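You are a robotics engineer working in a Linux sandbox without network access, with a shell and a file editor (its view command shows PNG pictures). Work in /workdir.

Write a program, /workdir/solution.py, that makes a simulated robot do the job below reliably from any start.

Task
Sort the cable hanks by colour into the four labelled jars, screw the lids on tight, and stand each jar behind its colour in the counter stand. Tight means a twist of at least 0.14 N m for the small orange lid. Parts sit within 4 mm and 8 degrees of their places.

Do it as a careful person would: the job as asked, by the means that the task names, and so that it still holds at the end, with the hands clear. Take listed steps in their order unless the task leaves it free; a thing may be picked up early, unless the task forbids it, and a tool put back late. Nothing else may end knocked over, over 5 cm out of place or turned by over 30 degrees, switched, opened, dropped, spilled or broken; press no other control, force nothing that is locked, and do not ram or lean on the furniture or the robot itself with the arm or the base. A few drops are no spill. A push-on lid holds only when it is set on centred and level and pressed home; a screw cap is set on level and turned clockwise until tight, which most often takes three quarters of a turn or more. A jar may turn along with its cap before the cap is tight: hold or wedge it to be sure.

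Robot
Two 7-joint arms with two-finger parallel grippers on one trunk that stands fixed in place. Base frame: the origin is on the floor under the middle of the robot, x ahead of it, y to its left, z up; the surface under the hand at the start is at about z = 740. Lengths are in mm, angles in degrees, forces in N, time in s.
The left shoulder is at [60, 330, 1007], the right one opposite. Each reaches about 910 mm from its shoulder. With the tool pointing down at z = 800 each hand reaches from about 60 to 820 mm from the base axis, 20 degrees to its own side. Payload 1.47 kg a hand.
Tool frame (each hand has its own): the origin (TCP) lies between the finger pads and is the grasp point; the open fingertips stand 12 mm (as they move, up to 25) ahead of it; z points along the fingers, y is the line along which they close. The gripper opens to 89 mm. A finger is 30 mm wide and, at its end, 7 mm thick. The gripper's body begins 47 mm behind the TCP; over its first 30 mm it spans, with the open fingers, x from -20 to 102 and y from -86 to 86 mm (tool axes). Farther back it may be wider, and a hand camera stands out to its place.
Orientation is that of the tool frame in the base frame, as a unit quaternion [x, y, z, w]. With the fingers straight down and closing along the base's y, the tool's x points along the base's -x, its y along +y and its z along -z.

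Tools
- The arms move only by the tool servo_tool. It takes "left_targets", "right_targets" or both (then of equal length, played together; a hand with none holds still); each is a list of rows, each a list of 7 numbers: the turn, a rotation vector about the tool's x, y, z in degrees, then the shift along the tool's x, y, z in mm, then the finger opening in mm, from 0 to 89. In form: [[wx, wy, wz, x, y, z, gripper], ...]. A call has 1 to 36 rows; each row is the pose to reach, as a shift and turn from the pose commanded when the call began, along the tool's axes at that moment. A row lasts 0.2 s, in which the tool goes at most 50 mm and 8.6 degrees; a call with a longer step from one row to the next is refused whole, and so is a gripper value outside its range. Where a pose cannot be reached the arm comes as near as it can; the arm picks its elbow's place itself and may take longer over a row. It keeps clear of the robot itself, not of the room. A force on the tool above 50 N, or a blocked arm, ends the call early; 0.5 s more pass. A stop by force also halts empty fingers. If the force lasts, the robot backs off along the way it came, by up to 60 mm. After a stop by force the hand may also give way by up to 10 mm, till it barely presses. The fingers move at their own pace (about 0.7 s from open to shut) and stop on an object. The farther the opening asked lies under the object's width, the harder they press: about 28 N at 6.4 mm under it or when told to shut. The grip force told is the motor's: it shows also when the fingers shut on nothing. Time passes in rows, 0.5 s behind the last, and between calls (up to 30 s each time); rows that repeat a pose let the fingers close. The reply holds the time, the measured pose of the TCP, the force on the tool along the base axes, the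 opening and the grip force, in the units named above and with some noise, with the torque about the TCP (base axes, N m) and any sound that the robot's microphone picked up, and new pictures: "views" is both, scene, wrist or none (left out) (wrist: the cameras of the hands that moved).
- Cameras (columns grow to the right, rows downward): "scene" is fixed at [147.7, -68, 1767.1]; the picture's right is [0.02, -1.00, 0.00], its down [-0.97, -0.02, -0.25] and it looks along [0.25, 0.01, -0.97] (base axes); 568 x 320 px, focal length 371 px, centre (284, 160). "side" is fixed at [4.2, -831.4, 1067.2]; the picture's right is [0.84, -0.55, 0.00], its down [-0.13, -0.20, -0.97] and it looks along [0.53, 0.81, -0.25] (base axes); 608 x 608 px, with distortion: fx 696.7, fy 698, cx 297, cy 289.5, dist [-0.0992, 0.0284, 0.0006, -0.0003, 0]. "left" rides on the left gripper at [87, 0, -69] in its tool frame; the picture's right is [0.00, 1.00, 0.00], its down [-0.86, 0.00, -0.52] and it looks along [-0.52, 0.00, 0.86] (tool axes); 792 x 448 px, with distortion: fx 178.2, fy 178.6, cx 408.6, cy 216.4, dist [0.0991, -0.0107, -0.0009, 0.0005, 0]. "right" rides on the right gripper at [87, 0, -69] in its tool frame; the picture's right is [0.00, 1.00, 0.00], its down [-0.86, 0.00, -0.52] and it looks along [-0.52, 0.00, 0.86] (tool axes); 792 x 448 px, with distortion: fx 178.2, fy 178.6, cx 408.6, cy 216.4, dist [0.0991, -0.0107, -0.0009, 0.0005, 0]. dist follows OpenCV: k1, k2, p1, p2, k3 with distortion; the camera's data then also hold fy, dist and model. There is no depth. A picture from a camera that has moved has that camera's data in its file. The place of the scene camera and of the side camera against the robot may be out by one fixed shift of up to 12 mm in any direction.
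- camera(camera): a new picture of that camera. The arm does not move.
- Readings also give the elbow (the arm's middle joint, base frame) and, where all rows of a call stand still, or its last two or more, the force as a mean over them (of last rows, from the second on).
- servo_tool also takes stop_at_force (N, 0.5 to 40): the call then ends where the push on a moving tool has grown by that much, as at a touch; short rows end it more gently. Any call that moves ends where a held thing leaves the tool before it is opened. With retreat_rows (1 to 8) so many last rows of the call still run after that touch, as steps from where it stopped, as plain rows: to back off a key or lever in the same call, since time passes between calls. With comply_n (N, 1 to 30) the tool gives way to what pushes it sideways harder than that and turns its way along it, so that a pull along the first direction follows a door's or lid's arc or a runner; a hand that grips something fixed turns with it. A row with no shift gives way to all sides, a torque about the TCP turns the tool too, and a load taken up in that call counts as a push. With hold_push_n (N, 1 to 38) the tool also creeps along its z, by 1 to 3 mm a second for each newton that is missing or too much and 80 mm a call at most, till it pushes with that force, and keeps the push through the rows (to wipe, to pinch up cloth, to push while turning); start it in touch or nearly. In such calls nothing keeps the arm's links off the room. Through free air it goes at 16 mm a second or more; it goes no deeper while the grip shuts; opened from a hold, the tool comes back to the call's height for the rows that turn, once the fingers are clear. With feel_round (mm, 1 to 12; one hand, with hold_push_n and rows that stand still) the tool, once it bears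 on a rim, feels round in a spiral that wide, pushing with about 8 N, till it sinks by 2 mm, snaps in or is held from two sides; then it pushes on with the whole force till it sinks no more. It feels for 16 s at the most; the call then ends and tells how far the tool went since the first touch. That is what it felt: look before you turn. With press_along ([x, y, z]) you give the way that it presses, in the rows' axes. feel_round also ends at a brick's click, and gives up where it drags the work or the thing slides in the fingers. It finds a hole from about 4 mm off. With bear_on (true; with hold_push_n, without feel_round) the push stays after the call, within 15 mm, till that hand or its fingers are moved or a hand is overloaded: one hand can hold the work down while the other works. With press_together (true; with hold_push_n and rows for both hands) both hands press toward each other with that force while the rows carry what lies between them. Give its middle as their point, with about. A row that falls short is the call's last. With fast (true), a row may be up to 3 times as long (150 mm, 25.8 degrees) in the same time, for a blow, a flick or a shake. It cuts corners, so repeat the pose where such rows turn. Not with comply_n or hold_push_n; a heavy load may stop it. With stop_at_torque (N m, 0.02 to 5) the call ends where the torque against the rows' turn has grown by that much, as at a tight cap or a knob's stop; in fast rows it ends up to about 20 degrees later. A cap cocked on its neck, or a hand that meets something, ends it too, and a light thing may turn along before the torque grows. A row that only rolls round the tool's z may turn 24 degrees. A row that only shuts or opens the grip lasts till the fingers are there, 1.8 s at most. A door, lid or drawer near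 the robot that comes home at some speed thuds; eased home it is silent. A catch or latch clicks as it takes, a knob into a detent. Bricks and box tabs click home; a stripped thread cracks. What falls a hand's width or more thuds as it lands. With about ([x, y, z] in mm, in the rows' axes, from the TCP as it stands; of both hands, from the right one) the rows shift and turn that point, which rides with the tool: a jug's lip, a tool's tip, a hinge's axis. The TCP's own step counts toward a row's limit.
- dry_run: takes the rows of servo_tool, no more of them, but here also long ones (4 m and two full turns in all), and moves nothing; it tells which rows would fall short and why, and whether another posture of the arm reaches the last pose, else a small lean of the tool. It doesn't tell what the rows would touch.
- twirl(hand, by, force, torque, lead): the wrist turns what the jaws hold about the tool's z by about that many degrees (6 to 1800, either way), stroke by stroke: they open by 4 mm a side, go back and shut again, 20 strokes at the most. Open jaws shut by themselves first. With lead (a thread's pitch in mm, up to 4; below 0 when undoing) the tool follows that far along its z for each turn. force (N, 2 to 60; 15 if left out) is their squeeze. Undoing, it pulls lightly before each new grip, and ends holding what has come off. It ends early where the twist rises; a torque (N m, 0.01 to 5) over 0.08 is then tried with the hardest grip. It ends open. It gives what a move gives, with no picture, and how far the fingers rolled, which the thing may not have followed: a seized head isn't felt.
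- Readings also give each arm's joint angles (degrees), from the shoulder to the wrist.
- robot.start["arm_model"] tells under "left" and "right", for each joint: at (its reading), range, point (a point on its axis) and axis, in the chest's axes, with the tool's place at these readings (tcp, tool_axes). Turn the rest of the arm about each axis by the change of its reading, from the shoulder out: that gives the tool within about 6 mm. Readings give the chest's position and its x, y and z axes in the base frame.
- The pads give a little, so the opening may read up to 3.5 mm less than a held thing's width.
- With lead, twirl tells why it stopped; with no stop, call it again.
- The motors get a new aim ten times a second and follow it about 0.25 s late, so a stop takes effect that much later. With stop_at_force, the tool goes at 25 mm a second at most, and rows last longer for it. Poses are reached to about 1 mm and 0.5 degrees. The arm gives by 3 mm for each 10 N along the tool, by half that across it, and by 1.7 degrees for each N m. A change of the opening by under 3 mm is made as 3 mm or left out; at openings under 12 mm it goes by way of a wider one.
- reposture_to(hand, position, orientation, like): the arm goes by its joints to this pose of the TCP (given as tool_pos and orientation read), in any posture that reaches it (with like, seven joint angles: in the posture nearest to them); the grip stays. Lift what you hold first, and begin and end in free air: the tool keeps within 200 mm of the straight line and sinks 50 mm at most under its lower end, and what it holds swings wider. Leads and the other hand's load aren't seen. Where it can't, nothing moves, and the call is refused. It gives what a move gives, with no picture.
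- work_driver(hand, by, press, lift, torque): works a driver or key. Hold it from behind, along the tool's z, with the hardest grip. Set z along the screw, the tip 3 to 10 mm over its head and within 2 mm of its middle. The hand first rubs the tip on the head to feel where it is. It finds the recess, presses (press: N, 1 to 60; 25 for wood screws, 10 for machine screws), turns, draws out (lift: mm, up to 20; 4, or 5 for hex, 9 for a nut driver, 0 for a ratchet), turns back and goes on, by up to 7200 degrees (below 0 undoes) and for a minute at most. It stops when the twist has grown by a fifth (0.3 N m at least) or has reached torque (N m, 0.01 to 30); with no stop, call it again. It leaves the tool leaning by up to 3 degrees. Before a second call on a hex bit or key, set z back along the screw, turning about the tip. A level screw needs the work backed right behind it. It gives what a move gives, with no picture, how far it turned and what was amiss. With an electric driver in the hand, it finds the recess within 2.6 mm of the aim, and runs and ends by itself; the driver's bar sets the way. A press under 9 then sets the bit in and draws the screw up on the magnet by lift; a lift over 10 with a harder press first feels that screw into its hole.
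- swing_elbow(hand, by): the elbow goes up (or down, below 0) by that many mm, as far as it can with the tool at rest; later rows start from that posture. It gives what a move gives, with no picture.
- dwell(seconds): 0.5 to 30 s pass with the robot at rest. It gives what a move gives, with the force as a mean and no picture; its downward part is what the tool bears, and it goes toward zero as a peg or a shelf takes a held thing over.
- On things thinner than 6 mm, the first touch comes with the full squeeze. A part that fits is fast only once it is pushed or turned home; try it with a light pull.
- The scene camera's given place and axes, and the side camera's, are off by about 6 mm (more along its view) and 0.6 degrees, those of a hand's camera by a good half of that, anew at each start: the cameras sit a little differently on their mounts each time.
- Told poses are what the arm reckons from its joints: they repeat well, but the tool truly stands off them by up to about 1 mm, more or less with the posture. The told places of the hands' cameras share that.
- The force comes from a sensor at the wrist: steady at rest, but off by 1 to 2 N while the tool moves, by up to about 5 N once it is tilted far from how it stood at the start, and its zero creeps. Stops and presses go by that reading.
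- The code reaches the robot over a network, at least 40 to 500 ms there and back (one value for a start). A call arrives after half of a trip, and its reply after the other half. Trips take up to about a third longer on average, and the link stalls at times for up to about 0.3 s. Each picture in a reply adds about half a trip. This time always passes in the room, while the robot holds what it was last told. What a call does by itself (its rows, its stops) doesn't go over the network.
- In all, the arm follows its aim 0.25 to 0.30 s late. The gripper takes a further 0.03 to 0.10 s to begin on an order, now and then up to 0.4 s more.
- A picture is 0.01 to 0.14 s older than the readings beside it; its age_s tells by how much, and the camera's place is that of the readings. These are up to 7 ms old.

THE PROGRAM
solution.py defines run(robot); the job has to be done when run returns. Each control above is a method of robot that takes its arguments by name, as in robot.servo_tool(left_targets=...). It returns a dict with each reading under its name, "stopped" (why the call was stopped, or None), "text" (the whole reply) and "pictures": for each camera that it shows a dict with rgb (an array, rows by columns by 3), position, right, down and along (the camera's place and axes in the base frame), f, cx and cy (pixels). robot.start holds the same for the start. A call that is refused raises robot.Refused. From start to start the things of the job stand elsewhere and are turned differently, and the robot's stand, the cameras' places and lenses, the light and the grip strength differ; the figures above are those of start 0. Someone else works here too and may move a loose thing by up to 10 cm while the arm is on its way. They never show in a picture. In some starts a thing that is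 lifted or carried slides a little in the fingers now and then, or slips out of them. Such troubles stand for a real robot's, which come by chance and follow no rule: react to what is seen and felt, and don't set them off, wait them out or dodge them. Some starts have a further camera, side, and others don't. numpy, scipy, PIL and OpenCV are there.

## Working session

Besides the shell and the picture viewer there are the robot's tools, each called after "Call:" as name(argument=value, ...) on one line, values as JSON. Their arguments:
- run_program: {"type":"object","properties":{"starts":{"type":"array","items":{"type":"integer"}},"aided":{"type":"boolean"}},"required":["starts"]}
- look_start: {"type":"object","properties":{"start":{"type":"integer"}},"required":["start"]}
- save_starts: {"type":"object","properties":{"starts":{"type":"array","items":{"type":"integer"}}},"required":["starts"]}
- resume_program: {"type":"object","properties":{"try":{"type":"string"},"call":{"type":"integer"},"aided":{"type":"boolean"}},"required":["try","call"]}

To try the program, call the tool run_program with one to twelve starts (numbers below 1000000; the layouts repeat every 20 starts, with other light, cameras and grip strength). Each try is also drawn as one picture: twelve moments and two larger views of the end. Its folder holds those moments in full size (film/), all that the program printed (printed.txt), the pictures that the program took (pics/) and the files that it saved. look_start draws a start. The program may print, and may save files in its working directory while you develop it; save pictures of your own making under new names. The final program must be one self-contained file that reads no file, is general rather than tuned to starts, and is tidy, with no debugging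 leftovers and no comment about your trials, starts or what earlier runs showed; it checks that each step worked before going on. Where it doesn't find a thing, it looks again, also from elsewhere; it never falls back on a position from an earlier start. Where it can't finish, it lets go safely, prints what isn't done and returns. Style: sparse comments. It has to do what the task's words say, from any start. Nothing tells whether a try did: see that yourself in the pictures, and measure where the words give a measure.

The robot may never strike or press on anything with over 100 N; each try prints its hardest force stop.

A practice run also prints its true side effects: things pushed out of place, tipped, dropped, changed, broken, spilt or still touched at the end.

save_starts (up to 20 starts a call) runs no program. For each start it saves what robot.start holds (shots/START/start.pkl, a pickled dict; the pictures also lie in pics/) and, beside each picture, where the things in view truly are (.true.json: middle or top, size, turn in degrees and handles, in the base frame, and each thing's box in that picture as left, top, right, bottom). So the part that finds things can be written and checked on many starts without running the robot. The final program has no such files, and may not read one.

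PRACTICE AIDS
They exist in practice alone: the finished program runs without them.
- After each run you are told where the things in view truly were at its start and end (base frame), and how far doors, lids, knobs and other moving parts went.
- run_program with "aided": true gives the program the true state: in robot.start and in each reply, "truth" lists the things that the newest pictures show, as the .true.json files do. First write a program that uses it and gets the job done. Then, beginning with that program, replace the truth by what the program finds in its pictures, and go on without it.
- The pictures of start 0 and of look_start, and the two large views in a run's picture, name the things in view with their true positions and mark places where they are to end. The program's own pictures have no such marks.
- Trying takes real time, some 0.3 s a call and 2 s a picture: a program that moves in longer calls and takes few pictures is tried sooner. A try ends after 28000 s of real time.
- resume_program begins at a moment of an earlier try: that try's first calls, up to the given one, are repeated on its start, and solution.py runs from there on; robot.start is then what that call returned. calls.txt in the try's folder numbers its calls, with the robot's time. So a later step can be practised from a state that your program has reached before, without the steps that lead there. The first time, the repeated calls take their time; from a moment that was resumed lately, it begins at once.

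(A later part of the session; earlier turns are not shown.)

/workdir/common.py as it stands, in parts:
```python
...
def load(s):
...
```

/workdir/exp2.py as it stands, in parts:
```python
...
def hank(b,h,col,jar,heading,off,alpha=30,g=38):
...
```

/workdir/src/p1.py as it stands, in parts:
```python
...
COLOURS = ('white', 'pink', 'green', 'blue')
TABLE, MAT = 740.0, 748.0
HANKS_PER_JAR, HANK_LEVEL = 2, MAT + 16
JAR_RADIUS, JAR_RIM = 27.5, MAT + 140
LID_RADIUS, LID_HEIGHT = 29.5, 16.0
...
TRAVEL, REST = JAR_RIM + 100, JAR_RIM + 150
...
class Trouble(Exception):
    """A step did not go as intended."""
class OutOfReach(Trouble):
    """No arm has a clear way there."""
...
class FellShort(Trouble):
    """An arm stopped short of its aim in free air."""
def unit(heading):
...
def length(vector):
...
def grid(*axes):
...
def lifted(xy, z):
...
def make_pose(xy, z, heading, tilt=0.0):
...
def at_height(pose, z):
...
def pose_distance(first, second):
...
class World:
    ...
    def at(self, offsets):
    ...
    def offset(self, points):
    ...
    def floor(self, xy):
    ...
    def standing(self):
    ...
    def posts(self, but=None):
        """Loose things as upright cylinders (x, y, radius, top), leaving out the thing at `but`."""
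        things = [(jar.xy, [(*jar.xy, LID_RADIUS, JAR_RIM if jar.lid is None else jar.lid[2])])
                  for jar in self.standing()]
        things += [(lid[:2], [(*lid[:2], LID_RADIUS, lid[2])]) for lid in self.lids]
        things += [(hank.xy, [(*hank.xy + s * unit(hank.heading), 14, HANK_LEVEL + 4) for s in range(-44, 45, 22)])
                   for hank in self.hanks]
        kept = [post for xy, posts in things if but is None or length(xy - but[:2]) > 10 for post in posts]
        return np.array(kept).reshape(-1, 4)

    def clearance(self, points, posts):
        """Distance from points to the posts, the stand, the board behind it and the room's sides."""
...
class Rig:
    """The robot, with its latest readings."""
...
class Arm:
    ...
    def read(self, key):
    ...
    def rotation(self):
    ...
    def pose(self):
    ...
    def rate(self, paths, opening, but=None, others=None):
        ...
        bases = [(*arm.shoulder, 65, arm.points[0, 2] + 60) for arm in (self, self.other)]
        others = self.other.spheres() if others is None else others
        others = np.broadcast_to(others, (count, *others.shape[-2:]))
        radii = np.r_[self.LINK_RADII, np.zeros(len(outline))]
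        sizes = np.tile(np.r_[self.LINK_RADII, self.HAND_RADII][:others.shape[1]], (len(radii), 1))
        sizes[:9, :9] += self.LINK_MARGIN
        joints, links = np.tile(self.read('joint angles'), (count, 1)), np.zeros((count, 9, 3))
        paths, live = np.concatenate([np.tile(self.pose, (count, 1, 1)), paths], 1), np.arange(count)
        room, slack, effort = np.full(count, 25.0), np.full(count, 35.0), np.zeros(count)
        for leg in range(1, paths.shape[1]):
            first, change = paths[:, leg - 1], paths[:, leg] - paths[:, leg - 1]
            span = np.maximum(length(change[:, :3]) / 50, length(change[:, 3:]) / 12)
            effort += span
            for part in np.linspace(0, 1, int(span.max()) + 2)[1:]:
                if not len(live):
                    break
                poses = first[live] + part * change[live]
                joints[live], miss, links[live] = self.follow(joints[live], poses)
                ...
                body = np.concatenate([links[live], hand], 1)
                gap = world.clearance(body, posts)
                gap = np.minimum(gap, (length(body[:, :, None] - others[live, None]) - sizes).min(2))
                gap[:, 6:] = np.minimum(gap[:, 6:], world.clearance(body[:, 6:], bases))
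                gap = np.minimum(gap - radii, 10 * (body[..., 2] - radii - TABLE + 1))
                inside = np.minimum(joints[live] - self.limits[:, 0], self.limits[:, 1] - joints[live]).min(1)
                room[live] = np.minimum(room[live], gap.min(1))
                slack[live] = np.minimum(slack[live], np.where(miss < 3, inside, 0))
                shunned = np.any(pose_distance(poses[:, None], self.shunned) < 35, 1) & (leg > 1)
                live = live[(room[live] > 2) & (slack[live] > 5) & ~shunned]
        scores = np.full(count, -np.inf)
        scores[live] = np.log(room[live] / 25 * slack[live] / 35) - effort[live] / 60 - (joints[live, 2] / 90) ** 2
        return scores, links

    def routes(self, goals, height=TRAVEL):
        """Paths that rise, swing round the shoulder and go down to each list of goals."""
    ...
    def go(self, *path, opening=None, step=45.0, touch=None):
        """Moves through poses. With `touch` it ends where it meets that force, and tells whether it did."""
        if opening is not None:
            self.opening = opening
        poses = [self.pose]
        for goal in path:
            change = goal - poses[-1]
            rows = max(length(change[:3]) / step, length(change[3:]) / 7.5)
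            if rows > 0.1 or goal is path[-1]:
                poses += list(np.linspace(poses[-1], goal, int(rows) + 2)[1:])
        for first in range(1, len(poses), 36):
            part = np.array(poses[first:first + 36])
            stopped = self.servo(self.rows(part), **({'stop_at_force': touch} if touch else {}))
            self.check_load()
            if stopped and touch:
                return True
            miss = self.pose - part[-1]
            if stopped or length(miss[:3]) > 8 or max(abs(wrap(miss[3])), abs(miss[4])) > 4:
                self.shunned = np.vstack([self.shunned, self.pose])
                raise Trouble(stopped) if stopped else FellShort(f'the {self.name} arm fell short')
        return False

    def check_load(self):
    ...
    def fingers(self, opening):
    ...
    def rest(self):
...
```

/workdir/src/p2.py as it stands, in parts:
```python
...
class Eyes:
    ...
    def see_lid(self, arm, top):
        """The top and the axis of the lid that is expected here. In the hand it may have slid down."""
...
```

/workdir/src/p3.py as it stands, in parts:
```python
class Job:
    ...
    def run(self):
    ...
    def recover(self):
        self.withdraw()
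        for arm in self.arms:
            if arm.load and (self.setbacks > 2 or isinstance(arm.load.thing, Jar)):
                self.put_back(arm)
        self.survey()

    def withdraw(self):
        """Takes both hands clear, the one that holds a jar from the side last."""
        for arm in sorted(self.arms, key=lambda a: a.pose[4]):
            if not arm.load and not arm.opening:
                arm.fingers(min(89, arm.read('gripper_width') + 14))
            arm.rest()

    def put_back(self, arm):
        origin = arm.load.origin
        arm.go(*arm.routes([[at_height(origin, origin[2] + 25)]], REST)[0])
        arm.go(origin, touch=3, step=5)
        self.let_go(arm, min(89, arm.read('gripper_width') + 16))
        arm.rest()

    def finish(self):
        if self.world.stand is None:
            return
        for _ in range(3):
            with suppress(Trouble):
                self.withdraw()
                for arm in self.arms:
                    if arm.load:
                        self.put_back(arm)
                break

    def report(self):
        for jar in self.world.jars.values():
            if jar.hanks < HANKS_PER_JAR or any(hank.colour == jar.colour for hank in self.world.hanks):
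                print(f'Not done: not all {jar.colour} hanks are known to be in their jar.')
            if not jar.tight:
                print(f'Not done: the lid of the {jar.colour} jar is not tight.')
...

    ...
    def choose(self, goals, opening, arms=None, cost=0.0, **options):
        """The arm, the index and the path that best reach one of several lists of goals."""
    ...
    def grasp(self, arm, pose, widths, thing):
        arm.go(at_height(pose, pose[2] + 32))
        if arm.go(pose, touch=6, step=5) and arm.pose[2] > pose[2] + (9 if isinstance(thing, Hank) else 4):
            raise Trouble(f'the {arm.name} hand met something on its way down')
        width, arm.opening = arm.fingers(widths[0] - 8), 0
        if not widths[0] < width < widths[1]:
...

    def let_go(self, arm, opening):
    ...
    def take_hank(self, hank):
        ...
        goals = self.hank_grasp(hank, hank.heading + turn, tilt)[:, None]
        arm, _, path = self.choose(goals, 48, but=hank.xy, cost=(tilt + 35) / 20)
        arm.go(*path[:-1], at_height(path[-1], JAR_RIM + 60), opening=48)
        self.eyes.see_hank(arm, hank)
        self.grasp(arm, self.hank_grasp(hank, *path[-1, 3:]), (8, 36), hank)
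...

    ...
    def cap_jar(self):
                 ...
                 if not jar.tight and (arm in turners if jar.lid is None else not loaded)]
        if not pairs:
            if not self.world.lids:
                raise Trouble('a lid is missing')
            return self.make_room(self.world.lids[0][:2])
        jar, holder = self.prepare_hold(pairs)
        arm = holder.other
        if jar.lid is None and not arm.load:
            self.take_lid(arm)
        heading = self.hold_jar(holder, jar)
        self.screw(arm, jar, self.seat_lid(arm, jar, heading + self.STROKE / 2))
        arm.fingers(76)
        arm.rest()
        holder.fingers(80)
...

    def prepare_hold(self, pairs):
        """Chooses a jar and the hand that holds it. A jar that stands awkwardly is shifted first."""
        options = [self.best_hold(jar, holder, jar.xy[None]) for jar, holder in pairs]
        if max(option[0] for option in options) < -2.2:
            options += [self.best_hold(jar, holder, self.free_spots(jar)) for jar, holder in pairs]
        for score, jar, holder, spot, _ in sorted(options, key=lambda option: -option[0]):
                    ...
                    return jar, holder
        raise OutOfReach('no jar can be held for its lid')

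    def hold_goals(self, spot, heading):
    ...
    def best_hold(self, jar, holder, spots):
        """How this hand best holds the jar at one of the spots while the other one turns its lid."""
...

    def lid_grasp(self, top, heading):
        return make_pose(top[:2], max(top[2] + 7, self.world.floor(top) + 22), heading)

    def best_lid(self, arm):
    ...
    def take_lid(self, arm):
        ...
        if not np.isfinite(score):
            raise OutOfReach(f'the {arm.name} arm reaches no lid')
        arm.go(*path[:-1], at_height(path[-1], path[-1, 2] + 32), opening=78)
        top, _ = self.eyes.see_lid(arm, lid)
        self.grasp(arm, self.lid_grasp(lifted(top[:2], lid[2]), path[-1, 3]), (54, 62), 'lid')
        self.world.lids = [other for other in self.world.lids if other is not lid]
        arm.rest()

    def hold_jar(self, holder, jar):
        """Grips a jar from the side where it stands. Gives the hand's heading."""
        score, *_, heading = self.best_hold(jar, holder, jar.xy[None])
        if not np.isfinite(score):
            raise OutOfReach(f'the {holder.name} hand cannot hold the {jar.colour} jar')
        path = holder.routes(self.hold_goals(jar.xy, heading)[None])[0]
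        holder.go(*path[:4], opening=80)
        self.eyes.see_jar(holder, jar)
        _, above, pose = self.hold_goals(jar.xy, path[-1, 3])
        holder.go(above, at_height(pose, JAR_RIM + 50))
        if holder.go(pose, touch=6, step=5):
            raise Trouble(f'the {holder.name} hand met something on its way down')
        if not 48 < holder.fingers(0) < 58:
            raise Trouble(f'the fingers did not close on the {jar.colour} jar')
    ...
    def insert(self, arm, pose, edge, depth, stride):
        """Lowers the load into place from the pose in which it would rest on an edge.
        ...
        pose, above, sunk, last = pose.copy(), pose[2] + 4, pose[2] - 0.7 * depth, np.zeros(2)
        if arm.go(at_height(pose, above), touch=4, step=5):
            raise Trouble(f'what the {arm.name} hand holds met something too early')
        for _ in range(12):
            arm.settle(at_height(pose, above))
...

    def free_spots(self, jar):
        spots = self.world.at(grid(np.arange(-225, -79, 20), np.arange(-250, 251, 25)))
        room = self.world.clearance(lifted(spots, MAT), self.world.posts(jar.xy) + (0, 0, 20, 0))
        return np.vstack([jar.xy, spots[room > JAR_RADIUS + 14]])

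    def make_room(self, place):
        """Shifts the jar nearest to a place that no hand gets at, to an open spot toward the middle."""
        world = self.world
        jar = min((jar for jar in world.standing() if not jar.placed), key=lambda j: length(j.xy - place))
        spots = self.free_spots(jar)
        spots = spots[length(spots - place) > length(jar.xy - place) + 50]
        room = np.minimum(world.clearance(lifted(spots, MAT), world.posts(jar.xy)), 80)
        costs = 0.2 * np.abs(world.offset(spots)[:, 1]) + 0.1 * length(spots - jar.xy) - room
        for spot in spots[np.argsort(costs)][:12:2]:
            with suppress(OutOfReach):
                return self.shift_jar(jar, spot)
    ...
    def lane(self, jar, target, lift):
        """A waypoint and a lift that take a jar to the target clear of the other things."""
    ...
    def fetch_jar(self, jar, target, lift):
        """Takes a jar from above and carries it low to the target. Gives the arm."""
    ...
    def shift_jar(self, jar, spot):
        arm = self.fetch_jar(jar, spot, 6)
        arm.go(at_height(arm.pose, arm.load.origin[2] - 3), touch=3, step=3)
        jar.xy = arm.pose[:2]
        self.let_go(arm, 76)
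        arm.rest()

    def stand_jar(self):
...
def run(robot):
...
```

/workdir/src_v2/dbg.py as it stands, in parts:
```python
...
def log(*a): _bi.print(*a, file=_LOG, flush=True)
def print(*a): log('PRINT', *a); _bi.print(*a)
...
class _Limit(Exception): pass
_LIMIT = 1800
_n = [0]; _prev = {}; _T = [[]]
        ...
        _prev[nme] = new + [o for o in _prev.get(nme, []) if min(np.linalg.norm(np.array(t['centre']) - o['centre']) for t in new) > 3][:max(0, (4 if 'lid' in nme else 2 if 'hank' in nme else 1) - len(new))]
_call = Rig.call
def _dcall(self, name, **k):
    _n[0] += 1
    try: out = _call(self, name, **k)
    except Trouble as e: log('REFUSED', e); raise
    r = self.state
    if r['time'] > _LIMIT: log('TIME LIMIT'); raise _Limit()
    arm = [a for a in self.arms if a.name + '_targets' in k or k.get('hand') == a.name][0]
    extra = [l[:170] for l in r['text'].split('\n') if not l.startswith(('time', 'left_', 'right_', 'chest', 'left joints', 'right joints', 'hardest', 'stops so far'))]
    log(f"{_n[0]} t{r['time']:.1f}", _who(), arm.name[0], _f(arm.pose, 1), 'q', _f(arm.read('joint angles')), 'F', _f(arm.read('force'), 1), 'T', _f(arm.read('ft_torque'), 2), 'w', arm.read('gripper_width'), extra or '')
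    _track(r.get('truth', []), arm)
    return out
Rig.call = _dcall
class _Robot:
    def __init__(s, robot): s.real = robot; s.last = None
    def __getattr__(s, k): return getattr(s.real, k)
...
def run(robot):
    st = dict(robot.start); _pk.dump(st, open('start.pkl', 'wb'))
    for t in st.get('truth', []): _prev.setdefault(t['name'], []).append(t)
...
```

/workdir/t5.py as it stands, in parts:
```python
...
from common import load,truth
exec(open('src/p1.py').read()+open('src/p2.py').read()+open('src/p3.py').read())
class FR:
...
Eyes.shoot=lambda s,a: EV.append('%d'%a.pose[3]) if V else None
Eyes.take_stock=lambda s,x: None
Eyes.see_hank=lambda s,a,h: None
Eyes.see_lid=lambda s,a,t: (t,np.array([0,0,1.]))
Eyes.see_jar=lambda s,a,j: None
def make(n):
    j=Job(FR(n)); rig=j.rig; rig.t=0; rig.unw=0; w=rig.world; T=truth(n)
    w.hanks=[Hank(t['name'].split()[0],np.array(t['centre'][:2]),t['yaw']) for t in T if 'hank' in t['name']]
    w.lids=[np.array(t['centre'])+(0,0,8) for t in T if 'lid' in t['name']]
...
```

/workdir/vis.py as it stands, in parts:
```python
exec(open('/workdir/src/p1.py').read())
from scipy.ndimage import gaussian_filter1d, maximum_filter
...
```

```bash
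cd /workdir; for r in runs/016_* runs/015_* runs/014_*; do awk -v r=$r '/^[0-9]+ t/{l=$0} /> .* jar/{ if (l ~ /put_hank/) {for(i=1;i<=NF;i++) if($i=="tilt") print $(i+1)}}' $r/log.txt; done | sort -n | uniq -c | tr '\n' ';'; echo; for r in runs/016_*; do echo -n "$(grep -c 'put_hank/go.*stopped' $r/log.txt) "; done; echo; for r in runs/016_*; do echo -n "$(grep -c 'seat_lid/insert/feel' $r/log.txt)/$(grep -c 'stand_jar/insert/feel' $r/log.txt) "; done; echo; grep -h SCREWED runs/016_*/log.txt | awk '{print $3}' | sort -n | uniq -c | tr '\n' ';'; echo; grep -h "take_hank/grasp/fingers" runs/016_*/log.txt | sed 's/.* w //' | awk '{print int($1)}' | sort -n | uniq -c | tr '\n' ';'; echo; grep -h "take_hank/grasp/go.*stopped" runs/016_*/log.txt | wc -l; grep -h "END cpu" runs/016*/log.txt | tr '\n' ' '
```

```text
     90 0;      8 1;     12 2;     13 3;     19 4;     25 5;     12 6;      1 8;      1 9;
1 2 0 0 0 0 2 1 1 2 0 2 
8/4 8/8 11/4 8/6 11/12 6/4 10/8 12/4 17/6 10/6 11/4 8/6 
      1 442;      3 443;      8 444;      4 445;      7 446;     10 447;      9 448;      2 449;      1 450;      3 451;
      1 15;     48 22;      1 23;      2 25;     40 26;      4 27;
0
END cpu 56 END cpu 46 END cpu 57 END cpu 75 END cpu 41 END cpu 56 END cpu 46 END cpu 64 END cpu 44 END cpu 42 END cpu 51 END cpu 45 
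```

```bash
cd /workdir; cat > sub.py <<'EOF'
def sub(f,*pairs):
    s=open(f).read()
    for a,b in pairs:
        assert s.count(a)==1,(f,a,s.count(a)); s=s.replace(a,b)
    open(f,'w').write(s)
EOF
python3 - <<'EOF'
from sub import sub
sub('src/p1.py',
("""        room, slack, effort = np.full(count, 25.0), np.full(count, 35.0), np.zeros(count)
""","""        room, slack, (effort, mishaps) = np.full(count, 25.0), np.full(count, 35.0), np.zeros((2, count))
"""),
("""                shunned = np.any(pose_distance(poses[:, None], self.shunned) < 35, 1) & (leg > 1)
                live = live[(room[live] > 2) & (slack[live] > 5) & ~shunned]
""","""                mishaps[live] = np.maximum(mishaps[live], (pose_distance(poses[:, None], self.shunned) < 35).sum(1))
                live = live[(room[live] > 2) & (slack[live] > 5)]
"""),
("""        scores[live] = np.log(room[live] / 25 * slack[live] / 35) - effort[live] / 60 - (joints[live, 2] / 90) ** 2
        return scores, links
""","""        scores[live] = np.log((room[live] - 1.5) / 23.5 * slack[live] / 35)
        return scores - effort / 60 - 2.5 * mishaps - (joints[:, 2] / 90) ** 2, links
"""),
("""                self.shunned = np.vstack([self.shunned, self.pose])
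                raise Trouble(stopped) if stopped else FellShort(f'the {self.name} arm fell short')
        return False
""","""                self.shun()
                raise Trouble(stopped) if stopped else FellShort(f'the {self.name} arm fell short')
        return False

    def shun(self):
        self.shunned = np.vstack([self.shunned, self.pose])

    def lower(self, pose, leeway=0.0):
        \"\"\"Goes down gently to a pose, where nothing should be in the way.\"\"\"
        if self.go(pose, touch=5, step=5) and self.pose[2] > pose[2] + leeway:
            self.shun()
            raise Trouble(f'the {self.name} hand met something on its way down')
"""),
)
sub('src/p3.py',
("""        if arm.go(pose, touch=6, step=5) and arm.pose[2] > pose[2] + (9 if isinstance(thing, Hank) else 4):
            raise Trouble(f'the {arm.name} hand met something on its way down')
""","""        arm.lower(pose, 9 if isinstance(thing, Hank) else 4)
"""),
("""        if holder.go(pose, touch=6, step=5):
            raise Trouble(f'the {holder.name} hand met something on its way down')
""","""        holder.lower(pose, 4)
"""),
("""        if arm.go(at_height(pose, above), touch=4, step=5):
            raise Trouble(f'what the {arm.name} hand holds met something too early')
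""","""        arm.lower(at_height(pose, above), 2)
"""),
("""        top, _ = self.eyes.see_lid(arm, lid)
""","""        top, _ = self.eyes.see_lid(arm, lid)
        if length(top[:2] - lid[:2]) > 9:
            raise Trouble('the lid has moved')
"""),
)
sub('src/p1.py',("def lower(self, pose, leeway=0.0):","def lower(self, pose, leeway):"),("touch=5, step=5) and","touch=6, step=5) and"))
EOF
cat > t6.py <<'EOF'
"""offline planning with disturbances"""
from t5 import *
import t5
def free(w,xy,r,but):
    o=w.offset(xy)
    return -295<o[0]<60 and abs(o[1])<500 and w.clearance(lifted(xy,MAT)[None],w.posts(but))[0]>r+3
def move(w,g,xy,r,lo=30,hi=100):
    while 1:
        p=xy+g.uniform(lo,hi)*unit(g.uniform(0,360))
        if free(w,p,r,xy): return p
for seed in range(int(sys.argv[1]),int(sys.argv[2])):
    g=np.random.default_rng(seed); n=int(g.integers(20)); t5.EV=EV=[]; j=make(n); w=j.world; kind=sys.argv[3][seed%len(sys.argv[3])]
    if kind=='l':
        l=w.lids[g.integers(4)]; l[:2]=move(w,g,l[:2],29.5); note=w.offset(l)
    if kind=='j':
        a=w.jars[COLOURS[g.integers(4)]]; a.xy=move(w,g,a.xy,29.5); note=w.offset(a.xy)
    if kind=='h':
        h=w.hanks[g.integers(8)]
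        while 1:
            p=w.at((g.uniform(-280,40),g.uniform(-420,420))); hd=g.uniform(0,180)
            if all(free(w,p+s*unit(hd),12,h.xy) for s in (-44,-22,0,22,44)): break
        h.xy,h.heading=p,hd; note=np.r_[w.offset(p),hd]
    if kind=='d':
        k=[int(g.integers(4))]; note=np.zeros(2); oc=j.cap_jar
        def cap():
            if k[0]==0:
                l=w.lids[0]; l[:2]=move(w,g,l[:2],29.5,0,450); note[:]=w.offset(l)
            k[0]-=1; oc()
        j.cap_jar=cap
    import io,contextlib; out=io.StringIO(); t0=time.time()
    with contextlib.redirect_stdout(out): j.run(); j.report()
    o=out.getvalue(); bad='Not done' in o
    print('FAIL' if bad else 'ok',seed,n,kind,note.round(),round(j.rig.t),round(time.time()-t0),o.count('Setback'),*([sorted(set(l for l in o.split('\n') if 'Setb' in l)),*EV] if bad else []),flush=True)
EOF
(timeout 560 python3 t6.py 0 24 ljhd > o1.txt 2>&1 & timeout 560 python3 t6.py 100 124 ljhd > o2.txt 2>&1; wait); cat o1.txt o2.txt | grep -c ^ok; cat o1.txt o2.txt | grep -v "^ok.* 0$" | cut -c1-400
```

```text
46
ok 14 3 h [-164.  170.  155.] 924 34 1
ok 18 17 h [-95. -21.  22.] 1040 25 4
FAIL 106 10 h [-267. -317.   84.] 746 20 10 ['Setback: the green jar cannot be moved out of the way.', 'Setback: the white jar cannot be moved out of the way.'] r r r SHIFT l l l l r SHIFT
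ok 110 11 h [-76.  -8. 115.] 1182 35 6
FAIL 116 4 l [-243.  203.] 928 23 6 ['Setback: the pink jar cannot be moved out of the way.'] l l l l r r r r-25 (-1.7) r cap:w[ -76. -195.] (-2.2) l cap:b[-131.  100.] r SHIFT (-3.6) r cap:g[ -85. -100.] l SHIFT l SHIFT HIGH l SHIFT
```

```bash
cd /workdir; python3 - <<'EOF'
from sub import sub
sub('src/p3.py',
("""        if not pairs:
            if not self.world.lids:
                raise Trouble('a lid is missing')
            return self.make_room(self.world.lids[0][:2])
        jar, holder = self.prepare_hold(pairs)
        arm = holder.other
""","""        try:
            jar, holder = self.prepare_hold(pairs)
        except OutOfReach:
            if loaded or not self.world.lids:
                raise
            return self.free_lid(self.world.lids[self.setbacks % len(self.world.lids)])
        arm = holder.other
"""),
("""        if max(option[0] for option in options) < -2.2:""","""        if all(option[0] < -2.2 for option in options):"""),
("""        raise OutOfReach('no jar can be held for its lid')
""","""        raise OutOfReach('no lid can be brought to a jar that is held')
"""),
("""    def lid_grasp(self, top, heading):
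        return make_pose(top[:2], max(top[2] + 7, self.world.floor(top) + 22), heading)
""","""    def lid_grasp(self, top, heading, tilt=0.0):
        return make_pose(top[:2], max(top[2] + 7, self.world.floor(top) + 22) + abs(tilt) / 6, heading, tilt)
"""),
("""            raise OutOfReach(f'the {arm.name} arm reaches no lid')
        arm.go(""","""            raise OutOfReach(f'the {arm.name} arm reaches no lid')
        self.pick_lid(arm, lid, path)

    def free_lid(self, lid):
        \"\"\"Lays a lid that lies awkwardly down in the open, if need be with leaning fingers.\"\"\"
        spots = self.open_spots(lid[:2])
        heading, turn, tilt = grid(np.arange(-180, 180, 20), (-60, 0, 60), (-30, -15, 0, 15, 30)).T
        take = self.lid_grasp(lid, heading, tilt)
        for spot in spots[length(spots - lid[:2]) > 40][:9:3]:
            put = self.lid_grasp(lifted(spot, MAT + LID_HEIGHT), heading + turn, tilt)
            goals = np.stack([take, at_height(take, TRAVEL), at_height(put, TRAVEL), put], 1)
            with suppress(OutOfReach):
                arm, _, path = self.choose(goals, 78, but=lid, cost=abs(tilt) / 20)
                self.pick_lid(arm, lid, path[:4])
                return self.put_down(arm, path[-1])
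        self.make_room(lid[:2])

    def pick_lid(self, arm, lid, path):
        arm.go("""),
("lifted(top[:2], lid[2]), path[-1, 3]), (54, 62), 'lid')","lifted(top[:2], lid[2]), *path[-1, 3:]), (54, 62), 'lid')"),
("""    def put_back(self, arm):
        origin = arm.load.origin
        arm.go(*arm.routes([[at_height(origin, origin[2] + 25)]], REST)[0])
        arm.go(origin, touch=3, step=5)
        self.let_go(arm, min(89, arm.read('gripper_width') + 16))
        arm.rest()
""","""    def put_down(self, arm, pose):
        arm.go(*arm.routes([[at_height(pose, pose[2] + 25)]], REST)[0])
        arm.go(at_height(arm.pose, pose[2]), touch=3, step=5)
        self.let_go(arm, min(89, arm.read('gripper_width') + 16))
        arm.rest()
"""),
("""isinstance(arm.load.thing, Jar)):
                self.put_back(arm)""","""isinstance(arm.load.thing, Jar)):
                self.put_down(arm, arm.load.origin)"""),
("""                    if arm.load:
                        self.put_back(arm)""","""                    if arm.load:
                        self.put_down(arm, arm.load.origin)"""),
("""    def free_spots(self, jar):
        spots = self.world.at(grid(np.arange(-225, -79, 20), np.arange(-250, 251, 25)))
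        room = self.world.clearance(lifted(spots, MAT), self.world.posts(jar.xy) + (0, 0, 20, 0))
        return np.vstack([jar.xy, spots[room > JAR_RADIUS + 14]])
""","""    def open_spots(self, place):
        \"\"\"Spots on the mat for the thing at this place; roomy ones near the middle come first.\"\"\"
        world, offsets = self.world, grid(np.arange(-225, -79, 20), np.arange(-250, 251, 25))
        spots = world.at(offsets)
        room = world.clearance(lifted(spots, MAT), world.posts(place) + (0, 0, 20, 0))
        order = np.argsort(0.2 * np.abs(offsets[:, 1]) + 0.1 * length(spots - place) - np.minimum(room, 70))
        return spots[order[room[order] > JAR_RADIUS + 14]]
"""),
("self.best_hold(jar, holder, self.free_spots(jar)) for jar, holder in pairs]","self.best_hold(jar, holder, np.vstack([jar.xy, self.open_spots(jar.xy)]))\n                        for jar, holder in pairs]"),
("""        world = self.world
        jar = min((jar for jar in world.standing() if not jar.placed), key=lambda j: length(j.xy - place))
        spots = self.free_spots(jar)
        spots = spots[length(spots - place) > length(jar.xy - place) + 50]
        room = np.minimum(world.clearance(lifted(spots, MAT), world.posts(jar.xy)), 80)
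        costs = 0.2 * np.abs(world.offset(spots)[:, 1]) + 0.1 * length(spots - jar.xy) - room
        for spot in spots[np.argsort(costs)][:12:2]:
""","""        jar = min((jar for jar in self.world.standing() if not jar.placed), key=lambda j: length(j.xy - place))
        spots = self.open_spots(jar.xy)
        for spot in spots[length(spots - place) > length(jar.xy - place) + 50][:12:2]:
"""),
("""        arm, _, path = self.choose(goals, 48, but=hank.xy, cost=(tilt + 35) / 20)
        arm.go(*path[:-1], at_height(path[-1], JAR_RIM + 60), opening=48)
""","""        opening = 34 if self.setbacks % 2 and self.setbacks > 2 else 48
        arm, _, path = self.choose(goals, opening, but=hank.xy, cost=(tilt + 35) / 20)
        arm.go(*path[:-1], at_height(path[-1], JAR_RIM + 60), opening=opening)
"""),
)
EOF
python3 - <<'EOF'
import sys; sys.path.insert(0,'/workdir')
from sub import sub
sub('/workdir/src/p3.py',
("""        opening = 34 if self.setbacks % 2 and self.setbacks > 2 else 48
""","""        crowded = any(length(other.xy - hank.xy) < 52 for other in self.world.hanks if other is not hank)
        opening = 35 if crowded else 48
"""))
sub('/workdir/src/p1.py',("unit(hank.heading), 14, HANK_LEVEL + 4)","unit(hank.heading), 12, HANK_LEVEL + 4)"))
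sub('/workdir/t5.py',("Eyes.take_stock=lambda s,x: None","""Eyes.take_stock=lambda s,x: None
opd=Job.put_down
def pd(self,arm,pose):
    th=arm.load.thing; opd(self,arm,pose); EV.append('PUT')
    if th=='lid': self.world.lids.append(lifted(pose[:2],764.))
    if isinstance(th,Hank): self.world.hanks.append(th)
Job.put_down=pd"""))
EOF
grep -n "put_down" src/p3.py
```

```text
66:                self.put_down(arm, arm.load.origin)
76:    def put_down(self, arm, pose):
90:                        self.put_down(arm, arm.load.origin)
304:                return self.put_down(arm, path[-1])
```

```bash
cd /workdir; python3 - <<'EOF'
from sub import sub
sub('src/p3.py',
("""                return self.put_down(arm, path[-1])
""","""                self.put_down(arm, path[-1])
                return self.world.lids.append(lifted(spot, MAT + LID_HEIGHT))
"""),
("""            if arm.load and (self.setbacks > 2 or isinstance(arm.load.thing, Jar)):
""","""            if arm.load and self.setbacks > 2:
"""),
("""            if not arm.load and not arm.opening:
""","""            if arm.load and isinstance(arm.load.thing, Jar):
                self.return_jar(arm)
            if not arm.load and not arm.opening:
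"""),
("""        arm = self.fetch_jar(jar, spot, 6)
        arm.go(at_height(arm.pose, arm.load.origin[2] - 3), touch=3, step=3)
        jar.xy = arm.pose[:2]
        self.let_go(arm, 76)
        arm.rest()
""","""        self.set_jar_down(self.fetch_jar(jar, spot, 6))

    def return_jar(self, arm):
        jar, origin = arm.load.thing, arm.load.origin
        jar.xy = arm.pose[:2]
        via, height = self.lane(jar, origin[:2], self.OVER_STAND)
        first, last = at_height(np.array([arm.pose, origin]), origin[2] + height)
        arm.go(first, make_pose(via, *(first + last)[2:] / 2), last, step=25)
        self.set_jar_down(arm)

    def set_jar_down(self, arm):
        arm.go(at_height(arm.pose, arm.load.origin[2] - 3), touch=3, step=4)
        arm.load.thing.xy = arm.pose[:2]
        self.let_go(arm, 76)
        arm.rest()
"""))
sub('t5.py',("if th=='lid': self.world.lids.append(lifted(pose[:2],764.))","if th=='lid' and sys._getframe(1).f_code.co_name!='free_lid': self.world.lids.append(lifted(pose[:2],764.))"))
sub('src/dbg.py',
("""    _n[0] += 1
    try: out = _call(self, name, **k)
""","""    _n[0] += 1
    if _FAULTS and name == 'servo_tool': k = _inject(self, k)
    try: out = _call(self, name, **k)
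"""),
("""_call = Rig.call
""","""_call = Rig.call
_FAULTS = {}  # FAULTS
_rng = [None]
def _inject(rig, k):
    arm = [a for a in rig.arms if a.name + '_targets' in k][0]; rows = np.array(k[arm.name + '_targets'])
    if not arm.load or len(k) > 1 or len(rows) < 5 or length(rows[-1, 3:6] @ arm.rotation[:2].T) < 40: return k
    kind = {Hank: 'hank', Jar: 'jar', str: 'lid'}[type(arm.load.thing)]
    left, chance = _FAULTS.get(kind, (0, 0))
    if left < 1 or _rng[0].random() > chance: return k
    _FAULTS[kind] = (left - 1, chance); i = int(_rng[0].integers(0, len(rows) - 3))
    rows = rows[:i + 3]; rows[i:, 6] = min(89, arm.read('gripper_width') + 10)
    log('INJECT', kind, i); _call(rig, 'servo_tool', **{arm.name + '_targets': rows.tolist()})
    if arm.pose[2] < TRAVEL - 5 and kind == 'jar': _call(rig, 'servo_tool', **{arm.name + '_targets': [[0, 0, 0, 0, 0, -z, 80] for z in (0, 20, 40, 60)]})
    return {arm.name + '_targets': [[0, 0, 0, 0, 0, 0, 0]]}
"""),
("""    st = dict(robot.start); _pk""","""    _rng[0] = np.random.default_rng(int(robot.start['pictures']['left']['rgb'].sum()))
    st = dict(robot.start); _pk"""),
("_LIMIT = 1800","_LIMIT = 2400"))
EOF
cat > mk.sh <<'EOF'
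#!/bin/bash
cd /workdir
if [ "$1" = final ]; then cat src/p1.py src/p2.py src/p3.py > solution.py; else cat src/p1.py src/p2.py src/p3.py src/dbg.py > solution.py; fi
if [ -n "$2" ]; then sed -i "s/^_FAULTS = {}  # FAULTS/_FAULTS = $2/" solution.py; fi
python3 -m py_compile solution.py && wc -l solution.py
EOF
(timeout 400 python3 t6.py 106 107 ljhd > o1.txt 2>&1;  timeout 400 python3 t6.py 200 216 ld >> o1.txt 2>&1 & timeout 400 python3 t6.py 116 117 ljhd > o2.txt 2>&1; timeout 400 python3 t6.py 300 316 ld >> o2.txt 2>&1; wait); cat o1.txt o2.txt | grep -c ^ok; cat o1.txt o2.txt | grep -v "^ok.* 0$" | cut -c1-400
```

```text
34
```

```bash
cd /workdir; ./mk.sh dev "dict(hank=(2, 0.2), lid=(2, 0.4), jar=(1, 0.2))"; grep -n "^_FAULTS" solution.py
```

```text
1443 solution.py
1377:_FAULTS = dict(hank=(2, 0.2), lid=(2, 0.4), jar=(1, 0.2))
```

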